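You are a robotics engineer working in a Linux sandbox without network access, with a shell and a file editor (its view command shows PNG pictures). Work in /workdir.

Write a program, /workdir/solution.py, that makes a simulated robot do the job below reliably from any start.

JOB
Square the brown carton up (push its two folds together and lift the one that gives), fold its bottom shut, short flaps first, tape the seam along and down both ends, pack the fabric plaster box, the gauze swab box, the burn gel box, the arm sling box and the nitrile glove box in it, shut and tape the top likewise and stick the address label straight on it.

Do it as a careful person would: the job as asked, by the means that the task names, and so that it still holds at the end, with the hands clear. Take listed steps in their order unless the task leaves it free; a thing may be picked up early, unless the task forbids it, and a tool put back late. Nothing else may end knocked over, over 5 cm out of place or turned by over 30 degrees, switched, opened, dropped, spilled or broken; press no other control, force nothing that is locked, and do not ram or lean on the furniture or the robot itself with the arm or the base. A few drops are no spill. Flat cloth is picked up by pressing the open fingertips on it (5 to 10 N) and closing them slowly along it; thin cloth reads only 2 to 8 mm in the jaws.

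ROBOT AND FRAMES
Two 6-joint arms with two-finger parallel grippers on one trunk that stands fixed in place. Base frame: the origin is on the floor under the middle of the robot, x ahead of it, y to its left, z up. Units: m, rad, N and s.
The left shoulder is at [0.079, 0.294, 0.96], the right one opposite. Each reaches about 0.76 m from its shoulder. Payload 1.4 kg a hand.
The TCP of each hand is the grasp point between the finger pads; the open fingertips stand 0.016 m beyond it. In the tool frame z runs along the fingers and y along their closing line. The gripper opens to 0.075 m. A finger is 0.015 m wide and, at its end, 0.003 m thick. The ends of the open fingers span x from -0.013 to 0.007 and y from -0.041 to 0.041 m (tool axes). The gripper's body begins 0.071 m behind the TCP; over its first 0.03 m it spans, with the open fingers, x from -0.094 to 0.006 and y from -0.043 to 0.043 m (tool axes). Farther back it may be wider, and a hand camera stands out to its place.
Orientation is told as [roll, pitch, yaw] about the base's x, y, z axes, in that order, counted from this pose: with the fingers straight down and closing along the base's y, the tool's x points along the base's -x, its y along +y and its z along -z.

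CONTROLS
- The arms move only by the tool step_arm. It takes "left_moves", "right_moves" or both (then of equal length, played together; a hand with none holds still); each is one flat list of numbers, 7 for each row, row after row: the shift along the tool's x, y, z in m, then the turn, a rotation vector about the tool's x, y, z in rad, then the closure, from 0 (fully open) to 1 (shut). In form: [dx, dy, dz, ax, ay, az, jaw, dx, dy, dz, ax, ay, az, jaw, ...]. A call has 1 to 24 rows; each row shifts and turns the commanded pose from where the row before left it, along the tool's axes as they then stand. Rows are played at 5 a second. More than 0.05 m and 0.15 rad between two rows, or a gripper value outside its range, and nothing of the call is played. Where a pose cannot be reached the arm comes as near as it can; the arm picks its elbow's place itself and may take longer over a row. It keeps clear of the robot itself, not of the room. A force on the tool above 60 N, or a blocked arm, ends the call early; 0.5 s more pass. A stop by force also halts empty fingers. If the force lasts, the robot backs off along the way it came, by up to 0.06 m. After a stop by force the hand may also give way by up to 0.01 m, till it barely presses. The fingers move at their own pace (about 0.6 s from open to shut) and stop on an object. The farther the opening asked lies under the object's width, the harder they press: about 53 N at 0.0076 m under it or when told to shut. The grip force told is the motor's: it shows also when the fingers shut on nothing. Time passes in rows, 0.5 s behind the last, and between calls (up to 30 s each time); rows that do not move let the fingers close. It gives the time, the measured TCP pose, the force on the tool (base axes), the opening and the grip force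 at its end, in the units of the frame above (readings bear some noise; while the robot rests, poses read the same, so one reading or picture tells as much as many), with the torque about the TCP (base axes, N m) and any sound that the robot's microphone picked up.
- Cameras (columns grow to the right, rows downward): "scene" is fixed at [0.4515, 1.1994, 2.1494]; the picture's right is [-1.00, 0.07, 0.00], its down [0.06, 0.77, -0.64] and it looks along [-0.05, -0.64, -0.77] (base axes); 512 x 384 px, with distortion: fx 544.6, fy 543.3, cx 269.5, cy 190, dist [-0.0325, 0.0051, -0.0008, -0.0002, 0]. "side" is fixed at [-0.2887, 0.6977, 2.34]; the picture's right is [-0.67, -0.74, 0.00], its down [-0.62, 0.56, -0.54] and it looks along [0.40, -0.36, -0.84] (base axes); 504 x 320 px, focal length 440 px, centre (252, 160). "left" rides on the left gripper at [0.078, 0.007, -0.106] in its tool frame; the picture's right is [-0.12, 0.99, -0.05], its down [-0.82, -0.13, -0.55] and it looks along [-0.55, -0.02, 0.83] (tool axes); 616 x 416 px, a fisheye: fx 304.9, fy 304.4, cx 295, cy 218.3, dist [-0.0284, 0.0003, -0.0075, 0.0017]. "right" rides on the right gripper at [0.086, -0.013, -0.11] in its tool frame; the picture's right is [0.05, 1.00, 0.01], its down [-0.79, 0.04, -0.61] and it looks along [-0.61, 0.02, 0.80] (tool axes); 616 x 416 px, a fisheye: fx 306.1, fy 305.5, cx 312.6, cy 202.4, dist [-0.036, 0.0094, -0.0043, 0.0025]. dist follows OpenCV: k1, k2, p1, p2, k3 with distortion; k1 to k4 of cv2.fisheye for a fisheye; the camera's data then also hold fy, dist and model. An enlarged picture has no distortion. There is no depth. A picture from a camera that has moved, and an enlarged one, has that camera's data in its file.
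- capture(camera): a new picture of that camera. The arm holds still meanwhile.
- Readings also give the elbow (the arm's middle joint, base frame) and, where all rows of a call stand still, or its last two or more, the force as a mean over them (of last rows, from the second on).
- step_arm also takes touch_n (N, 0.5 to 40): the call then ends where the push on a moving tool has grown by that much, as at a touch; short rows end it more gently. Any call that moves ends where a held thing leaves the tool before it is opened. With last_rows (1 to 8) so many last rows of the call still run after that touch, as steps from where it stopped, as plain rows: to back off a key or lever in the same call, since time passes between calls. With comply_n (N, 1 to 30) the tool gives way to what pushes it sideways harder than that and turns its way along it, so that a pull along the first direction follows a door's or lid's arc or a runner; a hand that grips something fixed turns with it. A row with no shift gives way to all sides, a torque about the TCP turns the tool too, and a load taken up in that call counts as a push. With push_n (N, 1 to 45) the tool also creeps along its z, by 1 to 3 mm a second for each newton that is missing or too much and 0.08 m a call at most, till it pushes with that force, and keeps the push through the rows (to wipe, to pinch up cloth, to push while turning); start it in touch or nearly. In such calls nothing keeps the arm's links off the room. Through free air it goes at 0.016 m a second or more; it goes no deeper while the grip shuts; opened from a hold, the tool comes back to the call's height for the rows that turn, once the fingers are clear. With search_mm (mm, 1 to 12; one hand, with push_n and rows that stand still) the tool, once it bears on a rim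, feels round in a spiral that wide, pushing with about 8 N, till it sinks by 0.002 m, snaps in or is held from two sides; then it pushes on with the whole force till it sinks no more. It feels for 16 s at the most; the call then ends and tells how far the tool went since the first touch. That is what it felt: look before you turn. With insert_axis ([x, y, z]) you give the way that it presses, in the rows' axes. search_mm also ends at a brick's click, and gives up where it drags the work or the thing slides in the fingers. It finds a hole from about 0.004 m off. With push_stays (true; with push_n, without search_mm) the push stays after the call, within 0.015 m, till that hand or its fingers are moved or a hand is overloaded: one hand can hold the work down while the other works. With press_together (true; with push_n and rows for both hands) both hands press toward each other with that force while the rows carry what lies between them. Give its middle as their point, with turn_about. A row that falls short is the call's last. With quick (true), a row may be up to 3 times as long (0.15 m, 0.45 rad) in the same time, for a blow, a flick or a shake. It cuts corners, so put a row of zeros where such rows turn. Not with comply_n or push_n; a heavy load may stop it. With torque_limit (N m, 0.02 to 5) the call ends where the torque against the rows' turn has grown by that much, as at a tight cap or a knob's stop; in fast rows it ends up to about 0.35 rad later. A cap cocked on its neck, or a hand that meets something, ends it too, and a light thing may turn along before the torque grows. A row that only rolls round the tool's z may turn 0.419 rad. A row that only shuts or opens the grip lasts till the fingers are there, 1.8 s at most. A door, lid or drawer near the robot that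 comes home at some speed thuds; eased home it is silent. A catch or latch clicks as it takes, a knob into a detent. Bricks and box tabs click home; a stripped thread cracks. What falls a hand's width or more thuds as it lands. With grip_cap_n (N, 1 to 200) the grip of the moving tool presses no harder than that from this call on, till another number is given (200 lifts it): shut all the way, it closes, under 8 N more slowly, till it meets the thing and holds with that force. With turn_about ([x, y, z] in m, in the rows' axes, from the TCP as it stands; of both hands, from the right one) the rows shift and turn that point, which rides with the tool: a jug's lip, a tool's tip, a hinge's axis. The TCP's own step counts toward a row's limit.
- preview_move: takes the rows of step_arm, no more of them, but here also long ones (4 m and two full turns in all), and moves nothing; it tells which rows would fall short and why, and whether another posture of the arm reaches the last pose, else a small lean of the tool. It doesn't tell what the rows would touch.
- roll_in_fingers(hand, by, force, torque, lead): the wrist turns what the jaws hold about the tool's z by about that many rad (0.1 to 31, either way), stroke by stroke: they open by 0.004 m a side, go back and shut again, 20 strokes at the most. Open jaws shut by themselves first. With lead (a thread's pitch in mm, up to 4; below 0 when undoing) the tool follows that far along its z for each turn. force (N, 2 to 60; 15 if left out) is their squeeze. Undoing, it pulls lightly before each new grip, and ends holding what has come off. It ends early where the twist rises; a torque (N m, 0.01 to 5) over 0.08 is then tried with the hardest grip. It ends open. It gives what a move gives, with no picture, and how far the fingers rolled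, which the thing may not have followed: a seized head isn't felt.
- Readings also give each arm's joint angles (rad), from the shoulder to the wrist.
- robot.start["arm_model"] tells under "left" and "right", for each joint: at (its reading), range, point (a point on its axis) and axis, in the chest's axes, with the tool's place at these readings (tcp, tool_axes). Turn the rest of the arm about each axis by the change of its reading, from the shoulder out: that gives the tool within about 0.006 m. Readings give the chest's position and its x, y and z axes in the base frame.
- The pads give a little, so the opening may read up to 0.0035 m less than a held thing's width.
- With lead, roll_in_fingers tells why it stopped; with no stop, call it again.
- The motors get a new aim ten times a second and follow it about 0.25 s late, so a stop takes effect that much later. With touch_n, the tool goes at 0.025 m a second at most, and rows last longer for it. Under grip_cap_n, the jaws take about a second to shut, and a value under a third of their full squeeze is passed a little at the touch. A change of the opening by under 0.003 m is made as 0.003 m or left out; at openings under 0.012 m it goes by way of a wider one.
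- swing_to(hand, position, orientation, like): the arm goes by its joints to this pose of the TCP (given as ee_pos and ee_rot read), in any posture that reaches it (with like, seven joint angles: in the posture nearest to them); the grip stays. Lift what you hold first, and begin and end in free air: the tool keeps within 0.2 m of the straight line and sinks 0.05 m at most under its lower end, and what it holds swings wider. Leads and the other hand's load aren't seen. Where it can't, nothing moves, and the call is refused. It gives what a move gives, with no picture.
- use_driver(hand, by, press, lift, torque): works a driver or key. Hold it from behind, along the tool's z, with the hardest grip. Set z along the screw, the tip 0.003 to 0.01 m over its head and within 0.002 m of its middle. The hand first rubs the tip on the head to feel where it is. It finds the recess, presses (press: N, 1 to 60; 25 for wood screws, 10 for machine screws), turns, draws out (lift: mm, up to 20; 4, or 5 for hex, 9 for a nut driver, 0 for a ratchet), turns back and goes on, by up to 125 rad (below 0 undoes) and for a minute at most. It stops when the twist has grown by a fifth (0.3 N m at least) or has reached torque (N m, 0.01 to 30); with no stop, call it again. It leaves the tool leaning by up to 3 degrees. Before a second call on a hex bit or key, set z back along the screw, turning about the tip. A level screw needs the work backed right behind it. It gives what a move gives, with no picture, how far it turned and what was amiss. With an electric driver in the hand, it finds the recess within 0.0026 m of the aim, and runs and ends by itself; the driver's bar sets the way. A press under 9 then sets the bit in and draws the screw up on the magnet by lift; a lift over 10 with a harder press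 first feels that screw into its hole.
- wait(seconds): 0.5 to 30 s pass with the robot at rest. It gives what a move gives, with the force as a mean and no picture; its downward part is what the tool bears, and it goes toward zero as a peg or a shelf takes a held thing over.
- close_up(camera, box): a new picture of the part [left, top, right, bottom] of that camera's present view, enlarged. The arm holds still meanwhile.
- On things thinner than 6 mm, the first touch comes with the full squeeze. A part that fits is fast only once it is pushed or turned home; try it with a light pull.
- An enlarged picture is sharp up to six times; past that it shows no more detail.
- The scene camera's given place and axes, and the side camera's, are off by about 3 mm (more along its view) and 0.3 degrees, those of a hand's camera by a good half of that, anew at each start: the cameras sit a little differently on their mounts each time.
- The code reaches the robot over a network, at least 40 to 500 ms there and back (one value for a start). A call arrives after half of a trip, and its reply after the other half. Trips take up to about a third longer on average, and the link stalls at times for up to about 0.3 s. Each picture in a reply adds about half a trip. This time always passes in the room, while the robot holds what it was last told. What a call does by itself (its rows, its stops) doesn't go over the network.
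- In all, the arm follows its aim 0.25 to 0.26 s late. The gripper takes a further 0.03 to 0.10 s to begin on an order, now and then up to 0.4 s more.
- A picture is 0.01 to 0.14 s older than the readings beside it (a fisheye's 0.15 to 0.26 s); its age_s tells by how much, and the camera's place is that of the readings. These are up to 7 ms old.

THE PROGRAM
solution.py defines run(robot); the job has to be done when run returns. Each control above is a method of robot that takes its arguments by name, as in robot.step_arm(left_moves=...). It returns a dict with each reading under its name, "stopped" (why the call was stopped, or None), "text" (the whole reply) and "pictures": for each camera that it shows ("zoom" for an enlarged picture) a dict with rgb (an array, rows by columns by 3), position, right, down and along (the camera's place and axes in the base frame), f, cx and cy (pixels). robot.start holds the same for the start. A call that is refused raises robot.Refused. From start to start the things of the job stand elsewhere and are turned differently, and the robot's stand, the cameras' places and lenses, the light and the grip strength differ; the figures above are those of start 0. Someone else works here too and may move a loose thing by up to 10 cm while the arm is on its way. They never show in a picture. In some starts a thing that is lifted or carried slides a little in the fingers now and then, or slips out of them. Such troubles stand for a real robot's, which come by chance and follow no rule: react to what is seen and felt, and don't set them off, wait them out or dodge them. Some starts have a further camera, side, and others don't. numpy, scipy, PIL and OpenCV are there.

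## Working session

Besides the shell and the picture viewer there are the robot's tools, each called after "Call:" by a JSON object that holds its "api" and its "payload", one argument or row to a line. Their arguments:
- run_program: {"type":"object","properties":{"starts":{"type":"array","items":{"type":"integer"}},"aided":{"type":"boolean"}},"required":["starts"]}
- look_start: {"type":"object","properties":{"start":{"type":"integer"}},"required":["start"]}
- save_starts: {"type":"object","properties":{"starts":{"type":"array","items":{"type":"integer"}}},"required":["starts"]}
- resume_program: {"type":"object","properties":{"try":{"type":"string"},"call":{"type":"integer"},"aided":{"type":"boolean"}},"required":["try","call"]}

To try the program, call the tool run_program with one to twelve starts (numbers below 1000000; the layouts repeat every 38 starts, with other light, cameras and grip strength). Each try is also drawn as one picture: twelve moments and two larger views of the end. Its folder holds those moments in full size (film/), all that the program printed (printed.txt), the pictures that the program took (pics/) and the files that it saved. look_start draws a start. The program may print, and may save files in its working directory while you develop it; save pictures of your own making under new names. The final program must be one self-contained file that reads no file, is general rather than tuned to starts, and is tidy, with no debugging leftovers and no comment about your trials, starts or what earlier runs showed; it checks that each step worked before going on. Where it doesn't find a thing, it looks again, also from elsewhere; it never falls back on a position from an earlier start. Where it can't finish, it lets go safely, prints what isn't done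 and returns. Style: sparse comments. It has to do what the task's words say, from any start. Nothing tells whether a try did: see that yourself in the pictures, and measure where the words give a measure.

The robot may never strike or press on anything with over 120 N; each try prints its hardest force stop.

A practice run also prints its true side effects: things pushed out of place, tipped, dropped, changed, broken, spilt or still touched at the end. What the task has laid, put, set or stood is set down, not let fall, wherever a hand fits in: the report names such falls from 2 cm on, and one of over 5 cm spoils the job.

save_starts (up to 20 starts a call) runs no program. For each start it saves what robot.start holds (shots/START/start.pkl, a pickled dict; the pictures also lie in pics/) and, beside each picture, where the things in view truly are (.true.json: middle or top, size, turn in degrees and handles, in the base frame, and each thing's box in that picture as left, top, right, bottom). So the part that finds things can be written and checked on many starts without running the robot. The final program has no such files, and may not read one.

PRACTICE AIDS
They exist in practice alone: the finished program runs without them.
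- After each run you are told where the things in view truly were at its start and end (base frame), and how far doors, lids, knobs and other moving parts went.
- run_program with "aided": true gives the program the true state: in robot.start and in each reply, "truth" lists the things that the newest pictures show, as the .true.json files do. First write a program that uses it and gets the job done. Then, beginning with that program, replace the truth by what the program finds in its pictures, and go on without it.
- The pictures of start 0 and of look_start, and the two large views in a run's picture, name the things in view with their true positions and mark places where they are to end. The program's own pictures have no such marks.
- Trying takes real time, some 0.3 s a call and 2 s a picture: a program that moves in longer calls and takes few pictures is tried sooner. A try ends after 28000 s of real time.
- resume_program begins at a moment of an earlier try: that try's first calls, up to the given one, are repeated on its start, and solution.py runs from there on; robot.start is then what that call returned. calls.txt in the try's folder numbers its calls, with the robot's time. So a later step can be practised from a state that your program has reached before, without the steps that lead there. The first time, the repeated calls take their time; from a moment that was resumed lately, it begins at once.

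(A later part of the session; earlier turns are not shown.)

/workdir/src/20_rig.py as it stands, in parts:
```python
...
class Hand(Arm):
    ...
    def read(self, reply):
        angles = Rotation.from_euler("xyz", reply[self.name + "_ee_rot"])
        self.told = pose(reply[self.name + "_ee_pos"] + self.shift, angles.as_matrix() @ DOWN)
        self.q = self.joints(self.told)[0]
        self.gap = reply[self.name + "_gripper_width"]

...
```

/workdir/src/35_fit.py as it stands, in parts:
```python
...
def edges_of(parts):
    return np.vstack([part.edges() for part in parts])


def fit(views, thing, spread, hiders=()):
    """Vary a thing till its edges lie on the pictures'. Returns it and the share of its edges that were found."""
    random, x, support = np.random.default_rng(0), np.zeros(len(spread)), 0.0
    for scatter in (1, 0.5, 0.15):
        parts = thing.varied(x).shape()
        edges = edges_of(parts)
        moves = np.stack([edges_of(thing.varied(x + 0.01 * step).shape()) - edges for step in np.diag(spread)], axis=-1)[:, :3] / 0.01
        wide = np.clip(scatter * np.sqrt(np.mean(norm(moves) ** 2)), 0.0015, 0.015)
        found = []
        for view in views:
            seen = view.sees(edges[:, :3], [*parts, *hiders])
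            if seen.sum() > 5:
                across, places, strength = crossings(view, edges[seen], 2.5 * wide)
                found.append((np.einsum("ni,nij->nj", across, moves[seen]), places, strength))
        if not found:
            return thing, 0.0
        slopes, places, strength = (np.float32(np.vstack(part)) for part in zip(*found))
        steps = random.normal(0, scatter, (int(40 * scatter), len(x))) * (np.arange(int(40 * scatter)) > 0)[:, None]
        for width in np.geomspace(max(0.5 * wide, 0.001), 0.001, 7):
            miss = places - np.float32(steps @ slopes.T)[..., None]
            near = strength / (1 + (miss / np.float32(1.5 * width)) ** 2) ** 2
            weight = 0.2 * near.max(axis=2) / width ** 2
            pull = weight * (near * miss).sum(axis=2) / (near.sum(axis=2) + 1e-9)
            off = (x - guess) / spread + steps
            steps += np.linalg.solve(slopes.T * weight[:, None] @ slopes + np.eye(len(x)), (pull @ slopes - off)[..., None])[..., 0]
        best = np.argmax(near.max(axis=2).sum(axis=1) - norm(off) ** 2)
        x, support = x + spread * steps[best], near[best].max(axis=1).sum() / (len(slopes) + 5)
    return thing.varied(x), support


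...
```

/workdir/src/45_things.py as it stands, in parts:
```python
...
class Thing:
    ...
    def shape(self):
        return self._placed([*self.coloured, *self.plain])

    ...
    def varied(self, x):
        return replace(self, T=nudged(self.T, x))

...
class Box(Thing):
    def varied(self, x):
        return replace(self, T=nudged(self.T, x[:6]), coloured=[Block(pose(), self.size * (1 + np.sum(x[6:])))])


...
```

```bash
cd /workdir && cat src/45_things.py src/47_bench.py; cat dev/t_see.py dev/data.py
```

```text
# ---------------------------------------------------------------- the things

CARD = 0.003
LENGTH, WIDTH, FLAP = 0.22, 0.15, 0.076
HALF, HALF_WIDTH = 0.1135, 0.0785
LONG_PIVOT, SHORT_PIVOT = 0.0505, 0.047
WALLS = ("front", "right", "back", "left")
BOTTOM, TOP = -1, 1
FLAPS = list(product(WALLS, (BOTTOM, TOP)))
FLAT = np.pi / 2

BROWN = Colour((0.15, -0.24), (0.33, -0.52), 0.05)
WHITE = Colour((-0.01, -0.02), (0.04, -0.07), 0.05, 5.0)
RED = Colour((0.45, -0.07), (1.15, -0.15), 0.12)


def nudged(T, x):
    """Shifted by x[:3] and turned about z, y and x by as much as follows."""
    return pose(T[:3, 3] + x[:3], exp(np.r_[x[3:6], 0, 0][2::-1]) @ T[:3, :3])


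def lowest(thing):
    return min(block.corners[:, 2].min() for block in thing.blocks())


def resting(thing, T, height):
    thing = replace(thing, T=T)
    return replace(thing, T=shifted(T, (height - lowest(thing)) * Z))


@dataclass
class Thing:
    """A rigid thing: the parts that have its colour, its other parts with clear edges, and the rest of its bulk."""
    name: str
    colour: Colour
    coloured: list
    plain: list = ()
    bulk: list = ()
    T: np.ndarray = field(default_factory=pose)

    def _placed(self, parts):
        return [replace(part, T=self.T @ part.T) for part in parts]

    def painted(self):
        return self._placed(self.coloured)

    def shape(self):
        return self._placed([*self.coloured, *self.plain])

    def blocks(self):
        return self.shape() + self._placed(self.bulk)

    def varied(self, x):
        return replace(self, T=nudged(self.T, x))

    @property
    def size(self):
        return self.coloured[0].size


class Box(Thing):
    def varied(self, x):
        return replace(self, T=nudged(self.T, x[:6]), coloured=[Block(pose(), self.size * (1 + np.sum(x[6:])))])


@dataclass
class Carton:
    """x runs from the left wall to the right one, y to the front wall, z to the top; shear is 90 degrees when square."""
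    T: np.ndarray
    shear: float = np.pi / 2
    folds: dict = field(default_factory=dict)
    name, colour = "carton", BROWN

    def wall(self, name):
        """A frame in the wall's middle with y outward and z to the top, and the wall's length."""
        slant = WIDTH * vec(np.cos(self.shear), -np.sin(self.shear), 0)
        corners = vec(-LENGTH / 2, WIDTH / 2, 0) + np.array([0 * X, LENGTH * X, LENGTH * X + slant, slant, 0 * X])
        a, b = corners[WALLS.index(name):][:2]
        return self.T @ pose((a + b) / 2, aim(Z, b - a)) @ pose((0, 0.002, 0)), norm(b - a)

    def flap(self, name, end, fold=None):
        """A frame in the middle of the flap's crease with y out of its outer face and z to its free edge."""
        T, length = self.wall(name)
        fold = self.folds.get((name, end), 0) if fold is None else fold
        pivot = LONG_PIVOT if length > 0.2 else SHORT_PIVOT
        return T @ pose((0, 0, end * pivot), np.diag([end, 1, end]) @ turn(X, fold)), length - 0.006

    def folds_at(self):
        """The middles of the two edges along which the carton was laid flat."""
        return at(self.T, [(-LENGTH / 2, WIDTH / 2, 0),
                           (LENGTH / 2 + WIDTH * np.cos(self.shear), WIDTH * (0.5 - np.sin(self.shear)), 0)])

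    def folded(self, end, **folds):
        return replace(self, folds={**self.folds, **{(name, end): fold for name, fold in folds.items()}})

    def panels(self):
        out = {}
        for name in WALLS:
            T, length = self.wall(name)
            out[name] = Block(T, vec(length, CARD, 2 * (LONG_PIVOT if length > 0.2 else SHORT_PIVOT)))
            for end in (BOTTOM, TOP):
                T, length = self.flap(name, end)
                out[name, end] = Block(T @ pose((0, 0, FLAP / 2)), vec(length, CARD, FLAP))
        return out

    def blocks(self, *touched, slack=0.012):
        return [replace(block, slack=slack * (key in touched)) for key, block in self.panels().items()]

    shape = painted = blocks

    def varied(self, x):
        folds = {flap: self.folds.get(flap, 0) + change for flap, change in zip(FLAPS, x[5:])}
        return Carton(nudged(self.T, x[:4]), self.shear + np.sum(x[4:5]), {**self.folds, **folds})


BOXES = [Box(name, colour, [Block(pose(), vec(*size))]) for name, colour, size in (
    ("nitrile glove box", Colour((0.13, 0.28), (0.32, 0.7)), (0.077, 0.046, 0.031)),
    ("arm sling box", Colour((-0.45, 0), (-1.1, 0)), (0.077, 0.05, 0.029)),
    ("burn gel box", RED, (0.091, 0.033, 0.029)),
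    ("fabric plaster box", Colour((0.27, -0.36), (0.6, -0.9)), (0.082, 0.048, 0.025)),
    ("gauze swab box", WHITE, (0.067, 0.052, 0.036)))]

# the tape gun lies on its side: x runs to its nose, z up from the middle of the roll
ROLL, ROLLER, ROLLER_RADIUS = vec(0.0355, 0.01, 0), vec(0.1415, -0.049, 0), 0.012
GUN = Thing("tape gun", RED, [Block(pose((-0.0875, -0.017, 0.001)), vec(0.127, 0.021, 0.029)), Drum(pose(ROLL), vec(0.072, 0.072, 0.048))],
            [Drum(pose(ROLL), vec(0.107, 0.107, 0.048)), Drum(pose(ROLLER - 0.002 * Z), vec(0.023, 0.023, 0.052))],
            [Block(pose((0.11, -0.039, -0.002)), vec(0.08, 0.044, 0.054))])
LABEL = Thing("address label", WHITE, [Block(pose(), vec(0.096, 0.064, 0))])
FEEDER = Thing("label feeder", WHITE, LABEL.coloured, [Block(pose((0.039, 0, -0.038)), vec(0.106, 0.118, 0.073))])
LEAFLET = Thing("leaflet", WHITE, [Block(pose(axes=turn(Y, 0.532)) @ pose((0, 0, 0.1505)), vec(0.002, 0.42, 0.301))], (),
                [Block(pose((0.105, 0, 0.01)), vec(0.18, 0.4, 0.02))])
TABLE = Thing("table", WHITE, [Block(pose(), vec(0.541, 1.096, 0))])


# ---------------------------------------------------------------- finding the things

ON_TABLE = vec(0.006, 0.006, 0.0007, 0.08)


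def corners_of(parts, margin=0.0):
    return np.vstack([replace(part, size=part.size + 2 * margin).corners for part in parts])


class Bench:
    """What is known of the table and the things on it."""

    def __init__(self, rig, views, points):
        self.rig, self.things, self.walls = rig, {}, []
        self.area = Block(pose((0.6, 0, 0.8)), vec(1.0, 1.9, 0.8))
        self.table = np.percentile(points[np.all(np.abs(points - (0.45, 0, 0.75)) < (0.3, 0.6, 0.15), axis=1), 2], 25) - 0.015
        flat = Carton(pose(axes=aim(X, -Y)), rad(2))
        flat = self.discover(views, replace(flat, T=shifted(flat.T, -flat.folds_at().mean(axis=0))), 0.9, (0.006, 0.006, 0.006, 0.02))
        self.table = lowest(flat)

        chart = Chart(views, self.area, self.table, TRUNK, 0.02)
        tints = chart.tones[(chart.weights > 0.02) & (norm(chart.points - flat.T[:3, 3]) < 0.3), 1:]
        tint = np.median(tints[tints[:, 1] - tints[:, 0] > 0.12], axis=0)
        top = self.discover(views, replace(TABLE, colour=Colour(0.85 * tint, 1.3 * tint, 0.04)), 0.6, (0.01, 0.01, 0.001, 0.02))
        del self.things[top.name]
        self.area = Block(top.T, top.size + 0.8 * Z)
        self.top = Block(pose((*top.T[:2, 3], self.table - 0.05), top.T[:3, :3]), top.size + 0.1 * Z)
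        self.walls = [Block(top.T @ pose(side * (top.size / 2 + 0.05)), 3 - 2.9 * np.abs(side)) for side in (X, -Y)]

        self.discover(views, LEAFLET, 0.8, (0.015, 0.015, 0.001, 0.04))
        self.discover(views, FEEDER, 1.2, (0.006, 0.006, 0.002, 0.08))
        self.discover(views, GUN, np.pi, (0.006, 0.006, 0.002, 0.05))
        for box in BOXES:
            self.discover(views, box, np.pi / 2, (0.005, 0.005, 0.002, 0.1, 0, 0, 0.03))
        choose_parking(rig, self.walls)

    @property
    def carton(self):
        return self.things[Carton.name]

    @property
    def gun(self):
        return self.things[GUN.name]

    def note(self, thing):
        self.things[thing.name] = thing
        return thing

    def others(self, *things):
        left_out = [thing.name for thing in things]
        return [block for name, thing in self.things.items() if name not in left_out for block in thing.blocks()]

    def room(self, *things):
        """All obstacles but the given things, the table first."""
        return [self.top, *self.walls, *self.others(*things)]

    def fitted(self, views, thing, spread):
        """The thing as the pictures show it, and how sure that is: 1 is enough."""
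        hiders = self.others(thing) + TRUNK
        found, support = fit(views, thing, np.asarray(spread), hiders)
        share = found.colour.share(views, found.painted(), hiders)
        if DEBUG: DEBUG(self, views, thing, found, support, share)
        return found, support / 0.27 * min(share / 0.35, 1)

    def candidates(self, views, thing, most_yaw):
        """Where on the table the thing may be, as it now stands but turned by up to so much."""
        thing = resting(thing, pose(axes=thing.T[:3, :3]), self.table)
        corners = corners_of(thing.painted())
        radius, low, high = norm(corners[:, :2]).max(), corners[:, 2].min(), corners[:, 2].max()
        cell = 0.005 if radius < 0.18 else 0.01
        levels = np.linspace(low, high, 3) if high - low > 0.07 else [min(part.corners[:, 2].max() for part in thing.painted())]
        charts = [Chart(views, self.area, level, self.others(thing) + TRUNK, cell) for level in levels]
        for T in search(charts, thing.colour, thing.painted(), np.arange(-most_yaw, most_yaw, 1.5 * cell / radius)):
            yield replace(thing, T=T @ thing.T)

    def discover(self, views, thing, most_yaw, spread):
        """Find a thing for the first time."""
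        for side in (1, -1, 0):
            found, sure = max((self.fitted(views, guess, spread) for guess in self.candidates(views, thing, most_yaw)),
                              key=lambda pair: pair[1])
            if sure >= 1:
                return self.note(found)
            if side and LEAFLET.name in self.things:
                views += self.peek(replace(found, T=pose(at(self.area.T, (0, 0.35 * side, 0.03)))))
        raise Failed("the %s is not to be found" % thing.name)

    def pictures(self, thing, margin):
        """Enlarged pictures of a thing from the cameras that have the best view of it."""
        points, hiders = edges_of(thing.shape())[:, :3], self.others(thing) + TRUNK
        shares = {name: self.rig.camera(name).sees(points, hiders).mean() for name in (*self.rig.fixed, "left", "right")}
        views, total = [], 0.0
        for name in sorted(shares, key=lambda name: -shares[name] - 0.3 * (name in self.rig.fixed)):
            if shares[name] > 0.25 and total < 1.2:
                views.append(self.rig.look(name, corners_of(thing.shape(), margin)))
                total += shares[name]
        return [view for view in views if view]

    def peek(self, thing):
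        """Bring an empty hand's camera to where it has a new view of a thing. Returns the whole picture in a list."""
        middle, points, room = thing.T[:3, 3], edges_of(thing.shape())[::3, :3], self.room()
        eyes = middle + np.array([turn(Z, bearing) @ vec(-out, 0, up) for bearing, (out, up)
                                  in product(np.arange(-1.8, 1.81, 0.45), ((0.1, 0.3), (0.22, 0.28), (0.33, 0.26)))])
        cameras = np.array([pose(eye, aim(middle - eye, Z) @ turn(Z, np.arange(12) * np.pi / 6) @ turn(X, -0.3)) for eye in eyes])
        hidden = [np.any([hider.hides(eye, points) for hider in self.others(thing)], axis=0).mean() for eye in eyes]
        plans = []
        for hand in self.rig.hands:
            T = cameras @ inv(hand.mount)
            cost = unease(hand, T, room + TRUNK + [self.rig.other(hand).obstacle()], OPEN_WIDTH, 0.05)
            cost += (20 * vec(*hidden) + 8 * (norm(eyes - hand.lens.T[:3, 3]) < 0.12))[:, None] + 100 * hand.busy
            plans.append((cost.min(), hand, T.reshape(-1, 4, 4)[cost.argmin()]))
        cost, hand, T = min(plans, key=lambda plan: plan[0])
        if cost >= 100:
            return []
        travel(self.rig, hand, T, room)
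        self.rig.grip(hand, OPEN_WIDTH)
        return [self.rig.look(hand.name)]

    def glance(self, thing, spread=ON_TABLE):
        """Look at a thing where it should be, without moving. Returns it as it is, or None."""
        found, sure = self.fitted(self.pictures(thing, 0.01 + 2 * spread[0]), thing, spread)
        return self.note(found) if sure >= 1 else None

    def find(self, *guesses, spread=ON_TABLE):
        """Find a thing again: where it should be, else anywhere on the table, else from other places."""
        for attempt in range(4):
            if attempt:
                self.peek(guesses[0])
            found = self.glance(guesses[0], spread)
            if found:
                return found
            near = Block(pose(guesses[0].T[:3, 3]), vec(0.5, 0.5 + 0.3 * attempt, 0.1)).corners
            views = [self.rig.look(name, near) for name in self.rig.fixed] + [self.rig.look(hand.name) for hand in self.rig.hands]
            views = [view for view in views if view]
            best, sure = max((self.fitted(views, candidate, spread) for guess in guesses
                              for candidate in self.candidates(views, guess, np.pi if guess.name == GUN.name else np.pi / 2)),
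                             key=lambda pair: pair[1])
            found = sure > 0.7 and self.glance(best, spread)
            if found:
                return found
        raise Failed("the %s is not to be found" % guesses[0].name)
import sys; sys.path.insert(0,'/workdir/dev')
from data import *
import lib
LOG=[]
lib.DEBUG=lambda w,views,thing,found,support,share: LOG.append((found,support,share))
Bench.peek=lambda s,t:print('PEEK',t.name) or []
ims=[]
for st,b,views,P in (all_surveys() if len(sys.argv)<2 else surveys(sys.argv[1])):
    t0=time.time(); LOG.clear()
    try: w=Bench(b,views,P)
    except Failed as e: print(st,e,[(round(s,2),round(c,2)) for f,s,c in LOG[-3:]]); continue
    out=[]
    for n,t in w.things.items():
        mine=[(s,c) for f,s,c in LOG if f is t][0]; rest=[s*min(c/.35,1) for f,s,c in LOG if f.name==n and norm((f.T-t.T)[:3,3])>.006]+[0]
        tr=b.T.get({'tape gun':'red tape gun','label feeder':'address label'}.get(n,n)); e=''
        if tr: e='%dmm%d'%(1000*norm(t.T[:3,3]-tr['centre']+(.0065,0,0)),abs(np.degrees(wrap(yaw_of(t.T[:,0])-rad(tr['yaw']),np.pi/2))))
        out.append('%s %d/%d(%d) %s'%(n[:3],mine[0]*100,mine[1]*100,100*max(rest),e))
    print(st,*out,round(time.time()-t0),sep='|')
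from lib import *
from layouts import start_truth
def surveys(pat='081*'):
    for d in sorted(glob.glob(f'/workdir/runs/{pat}/views.pkl')):
        d=os.path.dirname(d); st=int(d.split('start')[1]); b=load(None,os.path.basename(d)+'/..'*0,'cal') if 0 else pickle.load(open(d+'/ck_cal.pkl','rb'))[0]
        views,P=pickle.load(open(d+'/views.pkl','rb'))[:2]
        for h in b.hands: h.__dict__.setdefault('held',np.zeros((0,4)))
        if not hasattr(b.left,'park'):
            for h in b.hands: h.park=h.goal.T
        for v in views:
            if not hasattr(v,'arms'): v.arms=[h.obstacle(v.T@inv(h.mount) if v.name==h.name else h.park) for h in b.hands]
        fix_cast(b,views); b.T={**start_truth(st%38),**b.T}
        yield st,b,views,P
def all_surveys():
    for pat in ('031_start[0-4]','033_start30','081*'): yield from surveys(pat)
```

```bash
cd /workdir && sed -i 's|off = (x - guess) / spread + steps|off = x / spread + steps|' src/35_fit.py && time python3 dev/t_see.py 2>&1 | tail -30; cat dev/lib.py
```

```text
    try: w=Bench(b,views,P)
           ~~~~~^^^^^^^^^^^
  File "/workdir/src/47_bench.py", line 36, in __init__
    self.discover(views, box, np.pi / 2, (0.005, 0.005, 0.002, 0.1, 0, 0, 0.03))
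    ~~~~~~~~~~~~~^^^^^^^^^^^^^^^^^^^^^^^^^^^^^^^^^^^^^^^^^^^^^^^^^^^^^^^^^^^^^^^
  File "/workdir/src/47_bench.py", line 81, in discover
    found, sure = max((self.fitted(views, guess, spread) for guess in self.candidates(views, thing, most_yaw)),
                  ~~~^^^^^^^^^^^^^^^^^^^^^^^^^^^^^^^^^^^^^^^^^^^^^^^^^^^^^^^^^^^^^^^^^^^^^^^^^^^^^^^^^^^^^^^^^^
                      key=lambda pair: pair[1])
                      ^^^^^^^^^^^^^^^^^^^^^^^^^
  File "/workdir/src/47_bench.py", line 81, in <genexpr>
    found, sure = max((self.fitted(views, guess, spread) for guess in self.candidates(views, thing, most_yaw)),
                       ~~~~~~~~~~~^^^^^^^^^^^^^^^^^^^^^^
  File "/workdir/src/47_bench.py", line 62, in fitted
    found, support = fit(views, thing, np.asarray(spread), hiders)
                     ~~~^^^^^^^^^^^^^^^^^^^^^^^^^^^^^^^^^^^^^^^^^^
  File "/workdir/src/35_fit.py", line 33, in fit
    edges = edges_of(parts)
  File "/workdir/src/35_fit.py", line 25, in edges_of
    return np.vstack([part.edges() for part in parts])
                      ~~~~~~~~~~^^
  File "/workdir/src/10_space.py", line 23, in edges
    return np.vstack([np.c_[at(self.T, np.roll(points, k, axis=1) * self.size), np.tile(self.T[:3, k], (len(points), 1))]
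           ~~~~~~~~~^^^^^^^^^^^^^^^^^^^^^^^^^^^^^^^^^^^^^^^^^^^^^^^^^^^^^^^^^^^^^^^^^^^^^^^^^^^^^^^^^^^^^^^^^^^^^^^^^^^^^
                      for k in range(3) if self.size[k] > 0.005])
                      ^^^^^^^^^^^^^^^^^^^^^^^^^^^^^^^^^^^^^^^^^^^
    return _nx.concatenate(arrs, 0, dtype=dtype, casting=casting)
           ~~~~~~~~~~~~~~~^^^^^^^^^^^^^^^^^^^^^^^^^^^^^^^^^^^^^^^
ValueError: need at least one array to concatenate
import glob, os, pickle, time, sys, json
for _f in sorted(glob.glob('/workdir/src/[0-9]*.py')): exec(compile(open(_f).read(),_f,'exec'))
np.set_printoptions(precision=3,suppress=True,linewidth=200)
A=np.array
_Rig=Rig
class Rig(_Rig):
    def __init__(s,robot):
        s.n=0; s.T={}; s.fresh=[]; s.t=0; s.take(robot.start); super().__init__(robot)
    def take(s,r):
        s.t=r.get('t',s.t)
        if r.get('truth'):
            s.fresh=[t['name'] for t in r['truth']]
            s.T.update({t['name'].replace('brown carton ',''):t for t in r['truth']})
        for k in r:
            if 'heard' in k and r[k]!='rip': print('  SOUND',s.n,k,r[k])
    def look(s,name,points=None): return super().look(name,points) if s.robot else s.camera(name)
    def call(s,name,**k):
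        if s.robot is None:
            s.n+=1
            for h in s.hands:
                if name=='swing_to' and k['hand']==h.name: h.order=pose(k['position']+h.shift,Rotation.from_euler('xyz',k['orientation']).as_matrix()@DOWN)
                if h.name+'_moves' in k: h.gap=(1-k[h.name+'_moves'][-1])*OPEN_WIDTH
            s.heard='rip snap'; return {'stopped':None}
        try: r=super().call(name,**k)
        except s.robot.Refused as e: print('  refused',name,e); raise
        s.n+=1; s.take(r)
        if 't' in r: s.last={a:b for a,b in r.items() if a not in('pictures','truth')}
        if r['stopped']: print('  stopped',s.n,r['stopped'])
        if TR and name=='step_arm' and s.n>=TR['after']:
            n=s.n; txt=TR['fn']() if TR['fn'] else ''
            for cam in TR['cams']:
                c=s.camera(cam); p=TR['p']() if callable(TR['p']) else TR['p']
                v=s.look(cam,A(p)+TR['r']*A([[1,.7,0],[-1,-.7,0],[1,-.7,0],[-1,.7,0]])@c.T[:3,:3].T) if cam in s.fixed else s.look(cam)
                im=cv2.resize((255*(v.rgb[...,::-1]/255.)**.7).astype(np.uint8),(TR['w'],TR['w']*3//4),interpolation=cv2.INTER_AREA); cv2.putText(im,str(n),(2,12),0,.45,(0,255,255),1); TR['ims'].append(im)
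            if txt: print(n,txt)
            globals()['MOST_ROWS']=TR['rows']
            if len(TR['ims'])>=TR['most']: untrace(); raise Failed('trace done')
        return r
    def move(s,ways,*a_,**k):
        for h,w in ways.items():
            q,m=h.joints(A([a.T if isinstance(a,Aim) else a for a in w]))
            if m.min()<0: print('  ! limit',h.name,m.argmin(),len(m),q[m.argmin()].round(2),m.min().round(2))
        r=super().move(ways,*a_,**k); s.ideal(); return r
    def swing(s,h,T): r=super().swing(h,T); s.ideal(); return r
    def ideal(s):
        for h in s.hands*(s.robot is None):
            q=h.joints(h.goal.T)[0]; h.q=h.joints(h.order)[0]-h.heading*h.stiction+(h.weight(q)-h.torques(q,h.goal.point,h.goal.push))/STIFFNESS; h.told=h.tool(h.q)
    def snap(s,p,r=0.2,cam='scene',tag=None):
        c=s.camera(cam); v=s.look(cam,A(p)+r*A([[1,.7,0],[-1,-.7,0],[1,-.7,0],[-1,.7,0]])@c.T[:3,:3].T)
        if v and s.robot: cv2.imwrite(f's_{s.n:03d}_{tag or cam}.png',v.rgb[...,::-1])
        return v
    def ang(s):
        return ' '.join(''.join(w[0] for w in n.split()[:2])+'=%d'%t['now'] for n,t in sorted(s.T.items()) if 'now' in t and t['name'] in s.fresh)
    def save(s,tag,*more):
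        if s.robot is None: return
        rb=s.robot; s.robot=None; pickle.dump((s,*more),open(f'ck_{tag}.pkl','wb')); s.robot=rb; print('CK',tag,os.path.basename(os.getcwd()),'call',s.n)
def load(robot,run,tag):
    o=pickle.load(open(glob.glob(f'/workdir/runs/{run}*/ck_{tag}.pkl')[0],'rb')); o[0].robot=robot; o[0].heard=''
    if robot: o[0].take(robot.start)
    for h in o[0].hands: h.__dict__.setdefault('held',np.zeros((0,4)))
    if not hasattr(h,'park'): choose_parking(o[0],[])
    fix_cast(o[0])
    return o if len(o)>1 else o[0]
def tpose(t): return pose(t['centre'],turn(Z,rad(t['yaw'])))
def wire(im,v,T,size,col=(0,255,255),sc=1):
    c=A(list(product((-.5,.5),repeat=3)))
    for i in range(8):
        for j in range(i):
            if np.abs(c[i]-c[j]).sum()==1:
                uv=v.pixels(at(T,np.linspace(c[i],c[j],6)*size)); cv2.polylines(im,[(((uv+.5)*sc-.5)*8).astype(np.int32)],False,col,1,cv2.LINE_AA,3)
def grid(ims,cols,out='/workdir/view/a.png',sc=1):
    h=max(i.shape[0] for i in ims); w=max(i.shape[1] for i in ims); M=np.zeros((-(-len(ims)//cols)*h,cols*w,3),np.uint8)
    for k,i in enumerate(ims): M[(k//cols)*h:(k//cols)*h+i.shape[0],(k%cols)*w:(k%cols)*w+i.shape[1]]=i
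    cv2.imwrite(out,M if sc==1 else cv2.resize(M,None,fx=sc,fy=sc,interpolation=cv2.INTER_AREA))
def ortho(v,T,x0,x1,y0,y1,res=0.0005,step=0.02):
    xs=np.arange(x0,x1,res); ys=np.arange(y1,y0,-res); P=np.stack([*np.meshgrid(xs,ys),np.zeros((len(ys),len(xs)))],-1)
    uv=v.pixels(at(T,P)).astype(np.float32); im=cv2.remap(v.rgb[...,::-1],uv[...,0],uv[...,1],cv2.INTER_LINEAR)
    im=(255*(im/255.)**0.6).astype(np.uint8)
    if step:
        for x in np.arange(np.ceil(x0/step),x1/step)*step:
            cv2.putText(im,'%d'%round(x*1000),(int((x-x0)/res)-10,10),0,0.35,(0,255,255),1)
            for y in np.arange(np.ceil(y0/step),y1/step)*step: cv2.circle(im,(round((x-x0)/res),round((y1-y)/res)),1,(0,255,255),-1)
        for y in np.arange(np.ceil(y0/step),y1/step)*step: cv2.putText(im,'%d'%round(y*1000),(0,int((y1-y)/res)+4),0,0.35,(0,255,255),1)
    return im
BOXN=['fabric plaster box','gauze swab box','burn gel box','arm sling box','nitrile glove box']
def true_carton(b,look=True):
    P={}
    if look and b.robot is None: return b.lastc
    if look:
        p=getattr(b,'lastc',None); p=A(b.T['brown carton']['centre']) if p is None else p.T[:3,3]
        for cam in b.fixed:
            b.fresh=[]; b.look(cam,p+0.25*A([[1,.7,0],[-1,-.7,0],[1,-.7,0],[-1,.7,0]])@b.fixed[cam].T[:3,:3].T); P.update({n:t for n,t in b.T.items() if t['name'] in b.fresh})
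        for cam in (*b.fixed,'left','right'):
            if sum(n.endswith('flap') for n in P)<3: b.fresh=[]; b.look(cam); P.update({n:t for n,t in b.T.items() if t['name'] in b.fresh})
        if sum(n.endswith('flap') for n in P)<2: print('  no truth'); return b.lastc
    else: P={n:t for n,t in b.T.items() if t['name'] in b.fresh}
    sh=[t['now'] if n[0]!='b' else 180-t['now'] for n,t in P.items() if n.endswith('wall')]
    c=Carton(np.eye(4),rad(sh[0]) if sh else np.pi/2); a=[];w=[]
    for n,t in b.T.items():
        if n.endswith('flap'): c.folds[n.split()[0],TOP if 'top' in n else BOTTOM]=rad(t['now'])
    for n,t in P.items():
        if n=='brown carton': a.append(c.wall('front')[0][:3,3]); w.append(t['centre'])
        elif n.endswith('wall'): a.append(c.wall(n.split()[0])[0][:3,3]); w.append(t['centre'])
        elif n.endswith('flap'):
            F=c.flap(n.split()[0],TOP if 'top' in n else BOTTOM)[0]; a+=[F[:3,3],at(F,(0,0,FLAP/2))]; w+=[t['pivot'],t['centre']]
    a,w=A(a),A(w); Rm,e=Rotation.align_vectors(w-w.mean(0),a-a.mean(0)); Rm=Rm.as_matrix()
    c.T=pose(w.mean(0)-Rm@a.mean(0),Rm)
    if e/np.sqrt(len(a))>0.002: print('  true_carton resid',e/np.sqrt(len(a)),len(a))
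    b.lastc=c
    return c
def true_room(b,zt,skip=()):
    out=[Block(pose((0.75,0,zt-0.05)),(1.0,2,0.1))]
    if 'red tape gun' in b.T and 'red tape gun' not in skip: out+=gun_blocks(tpose(b.T['red tape gun']))
    if 'address label' in b.T and 'label feeder' not in b.T: out.append(Block(tpose(b.T['address label'])@pose((0,.035,-.0375)),vec(.12,.118,.075)))
    for n in BOXN+['label feeder']:
        if n in b.T and n not in skip: out.append(Block(tpose(b.T[n]),A(b.T[n]['size'])))
    if 'carton leaflet' in b.T:
        t=b.T['carton leaflet']; out.append(Block(tpose(t),A(t['size'])*(1,.5,1)))
    return out
def folds(c): return 'sh=%d '%np.degrees(c.shear)+' '.join('%s%s=%d'%(n[0],'bt'[e>0],np.degrees(a)) for (n,e),a in sorted(c.folds.items(),key=lambda k:k[0][::-1]) if abs(a)>0.04)
def draw_balls(v,balls,gam=0.55):
    im=(255*(v.rgb[...,::-1]/255.)**gam).astype(np.uint8); m=np.zeros(im.shape[:2],np.uint8)
    for p in balls:
        d=(p[:3]-v.T[:3,3])@v.T[:3,2]
        if d>0.03: cv2.circle(m,tuple((v.pixels(p[:3])*8).astype(int)),int(8*v.f[0]*p[3]/d),1,-1,8,3)
    cv2.drawContours(im,cv2.findContours(m,cv2.RETR_EXTERNAL,1)[0],-1,(0,255,255),1); return im
TR={}
def trace(p,r=0.3,cams=('scene',),fn=None,rows=24,w=320,after=0,most=99):
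    TR.update(p=p,r=r,cams=cams,fn=fn,w=w,after=after,rows=rows,most=most); TR.setdefault('ims',[]); globals()['MOST_ROWS']=24 if after else rows
def untrace(cols=5):
    if TR.get('ims'): grid(TR['ims'],cols); grid(TR['ims'],cols,'trace.png')
    TR.clear(); globals()['MOST_ROWS']=24
def mm(v): return (np.asarray(v)*1000).round().astype(int)
def cstate(b):
    c=true_carton(b); return '%s c%s x%s z%s L%s R%s'%(folds(c),mm(c.T[:3,3]),c.T[:3,0].round(2),c.T[:3,2].round(2),b.left.felt().round(1),b.right.felt().round(1))
class TrueBench:
    def __init__(s,b,start):
        s.rig=b; s.start=start
        for f in glob.glob(f'/workdir/shots/{start%38}/pics/*.true.json'):
            j=json.load(open(f))
            for t in (j if isinstance(j,list) else j.get('things',j)): b.T.setdefault(t['name'].replace('brown carton ',''),t)
        b.fresh=[t['name'] for t in b.T.values()]; s.carton=true_carton(b,False); s.table=np.median([b.T[n]['foot_top_z'][0] for n in BOXN if n in b.T])
    def room(s,*skip): return true_room(s.rig,s.table,skip)
    def find_carton(s,expected=None,**k):
        if s.rig.robot is None: s.rig.lastc=expected or s.carton
        s.carton=true_carton(s.rig); return s.carton
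def here(): return int(os.getcwd().split('start')[-1])
def why(h,way,obs,gap=None):
    out=[]
    for k,T in enumerate(way):
        o=obs[k] if isinstance(obs[0],list) else obs
        q,m=h.joints(T); B=h.balls(q,gap); d=[(x.distance(B[:,:3])-B[:,3]) for x in o]; i=int(np.argmin([x.min() for x in d]))
        out.append('z%s J%d:%.2f o%d/b%d:%d'%(T[:3,2].round(1),np.minimum(q-LOW,HIGH-q).argmin()+1,m,i,d[i].argmin(),d[i].min()*1000))
    print(h.name,' | '.join(out))
def look_from(b,h,eye,p,obs):
    cams=pose(eye,aim(p-eye,Z)@turn(Z,np.arange(24)*np.pi/12)); T=cams@inv(h.mount)
    cost=unease(h,T,obs+TRUNK+[b.other(h).obstacle()],None)
    if cost.min()<100: travel(b,h,T[cost.argmin()],obs); return True
    print('  cannot look from',eye)
def small(v,w=400): return cv2.resize((255*(v.rgb[...,::-1]/255.)**.6).astype(np.uint8),(w,int(w*.72)),interpolation=cv2.INTER_AREA)
def standing(x,y,yaw,end,zt,flip=1): return resting(Carton(np.eye(4),folds={(n,BOTTOM):FLAT*(end>0) for n in WALLS}),pose((x,y,0),aim(end*Z,turn(Z,rad(yaw))@Y*flip)),zt)
def _room(s,*skip): return true_room(s.rig,s.table,(*skip,'red tape gun'))+([] if 'red tape gun' in skip else gun_blocks(s.gun if hasattr(s,'gun') else tpose(s.rig.T['red tape gun'])))
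TrueBench.room=_room

def _room(s,*skip):
    if not hasattr(s,'boxes'): s.boxes={n:Block(tpose(s.rig.T[n]),A(s.rig.T[n]['size'])) for n in BOXN if n in s.rig.T}
    return true_room(s.rig,s.table,(*skip,*BOXN,'red tape gun'))+([] if 'red tape gun' in skip else gun_blocks(s.gun if hasattr(s,'gun') else tpose(s.rig.T['red tape gun'])))+[x for n,x in s.boxes.items() if n not in skip]
TrueBench.room=_room
def overlay(v,parts,w=400,hid=(),gam=.6):
    sc=w/v.rgb.shape[1]; im=cv2.resize((255*(v.rgb[...,::-1]/255.)**gam).astype(np.uint8),None,fx=sc,fy=sc,interpolation=cv2.INTER_AREA)
    if parts:
        e=np.vstack([p.edges() for p in parts])[:,:3]; e=e[v.sees(e,[*parts,*hid])]
        for u in v.pixels(e): cv2.circle(im,tuple((((u+.5)*sc-.5)*8).astype(int)),8,(0,255,255),-1,cv2.LINE_AA,3)
    return im
def fix_cast(b,views=()):
    for n in (*b.fixed,'left','right'):
        c=b.fixed.get(n) or getattr(b,n).lens
        if not hasattr(c,'cast'):
            c.cast=np.zeros(3); c.arms=[]; T=c.T; c.T=c.told
            g=np.vstack([h.balls(h.joints(h.lens.told@inv(h.mount))[0],.075) for h in b.hands]); g=g[g[:,3]>.009,:3]
            c.cast=np.median(c.tones_at(c.pixels(g[c.sees(g)])),0)*(0,1,1); c.T=T
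        for v in views:
            if v.name==n: v.cast=c.cast
DEBUG=None
def margins(scores,ch):
    m=scores.max(0); c=np.unravel_index(m.argmax(),m.shape); far=norm(ch.points-ch.points[c])>8*ch.cell; print('(%.2f/%.2f)'%(m.max(),m[far].max()),end=' ')
real	0m16.414s
user	0m23.169s
sys	0m0.254s
```

```bash
cd /workdir && python3 - <<'E'
s=open('src/35_fit.py').read()
s=s.replace("parts = thing.varied(x).shape()","parts = thing.varied(x * spread).shape()")
s=s.replace("""        moves = np.stack([edges_of(thing.varied(x + 0.01 * step).shape()) - edges for step in np.diag(spread)], axis=-1)[:, :3] / 0.01
""","""        moves = np.stack([edges_of(thing.varied(x * spread + 0.01 * step).shape()) - edges if step.any() else 0 * edges
                          for step in np.diag(spread)], axis=-1)[:, :3] / 0.01
""")
s=s.replace("off = x / spread + steps","off = x + steps").replace("x, support = x + spread * steps[best],","x, support = x + steps[best],").replace("return thing.varied(x), support","return thing.varied(x * spread), support")
open('src/35_fit.py','w').write(s)
E
time python3 dev/t_see.py 2>&1 | tail -30
```

```text
0|car 37/76(18) |lea 70/60(39) |lab 52/83(32) 3mm0|tap 56/58(26) 3mm0|nit 63/64(34) 0mm0|arm 53/54(30) 4mm0|bur 47/69(26) 2mm0|fab 60/67(0) 1mm0|gau 66/61(27) 1mm0|37
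1|car 39/84(18) |lea 68/65(41) |lab 48/79(31) 3mm0|tap 51/39(18) 3mm0|nit 57/60(27) 1mm0|arm 42/66(25) 3mm0|bur 57/72(38) 1mm0|fab 50/54(0) 1mm0|gau 60/59(29) 1mm0|33
2|car 37/86(17) |lea 62/69(41) |lab 46/94(0) 4mm0|tap 50/52(27) 3mm0|nit 59/73(39) 2mm0|arm 51/72(0) 5mm0|bur 47/49(33) 3mm0|fab 60/55(0) 1mm0|gau 55/53(27) 2mm0|28
3|car 38/91(17) |lea 58/69(40) |lab 47/83(30) 4mm0|tap 49/62(23) 6mm0|nit 49/75(21) 7mm0|arm 59/73(35) 3mm0|bur 52/61(28) 6mm1|fab 56/69(0) 4mm0|gau 64/60(19) 3mm0|32
4|car 41/86(16) |lea 66/66(39) |lab 51/81(32) 2mm0|tap 55/58(21) 1mm0|nit 57/63(25) 1mm0|arm 62/65(0) 2mm0|bur 55/67(28) 3mm1|fab 51/66(30) 3mm0|gau 55/54(26) 3mm0|27
30|car 40/70(18) |lea 59/65(38) |lab 41/77(0) 4mm0|tap 51/57(27) 4mm0|nit 50/63(0) 4mm0|arm 56/50(27) 2mm0|bur 51/45(31) 3mm0|fab 48/36(0) 2mm0|gau 59/65(32) 3mm0|29
16|car 40/87(16) |lea 63/57(38) |lab 44/84(26) 1mm0|tap 52/62(29) 3mm0|nit 55/75(36) 2mm0|arm 48/61(30) 1mm0|bur 46/61(25) 2mm0|fab 51/53(31) 1mm1|gau 53/42(25) 1mm0|29
18|car 43/74(17) |lea 71/62(42) |lab 45/77(20) 4mm0|tap 53/63(29) 2mm0|nit 66/78(28) 1mm0|arm 62/56(25) 1mm0|bur 54/65(39) 1mm0|fab 48/47(0) 0mm1|gau 61/56(20) 4mm0|36
22|car 33/89(14) |lea 48/65(33) |lab 41/61(0) 3mm1|tap 46/61(25) 2mm0|nit 57/75(34) 1mm0|arm 41/59(24) 5mm1|bur 51/65(32) 1mm0|fab 49/55(0) 1mm0|gau 37/45(24) 2mm2|31
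27|car 35/84(15) |lea 64/73(33) |lab 42/71(25) 3mm0|tap 53/48(19) 3mm0|nit 53/61(29) 3mm0|arm 52/68(0) 2mm0|bur 46/60(25) 4mm0|fab 55/46(0) 3mm0|gau 57/42(11) 2mm0|31
31|car 42/76(21) |lea 69/66(42) |lab 48/88(30) 0mm0|tap 58/58(21) 4mm0|nit 54/65(29) 3mm0|arm 53/53(0) 2mm0|bur 50/68(31) 2mm0|fab 50/67(26) 3mm0|gau 56/59(28) 1mm0|29
34|car 41/84(16) |lea 69/64(41) |lab 43/81(27) 3mm0|tap 55/64(30) 4mm0|nit 53/71(41) 3mm0|arm 53/43(0) 2mm1|bur 51/61(23) 2mm0|fab 46/63(16) 4mm0|gau 50/44(11) 3mm1|27
5|car 41/67(16) |lea 68/62(41) |lab 42/70(29) 2mm0|tap 56/46(29) 1mm0|nit 63/60(28) 1mm0|arm 54/67(26) 1mm0|bur 47/62(29) 2mm0|fab 50/62(0) 1mm0|gau 52/60(22) 1mm0|25
9|car 39/78(19) |lea 61/59(36) |lab 46/84(32) 4mm0|tap 52/61(40) 1mm0|nit 53/69(27) 1mm0|arm 52/55(32) 1mm0|bur 45/58(0) 1mm0|fab 54/50(17) 3mm0|gau 62/64(27) 1mm0|23
real	6m57.873s
user	10m31.012s
sys	0m3.426s
```

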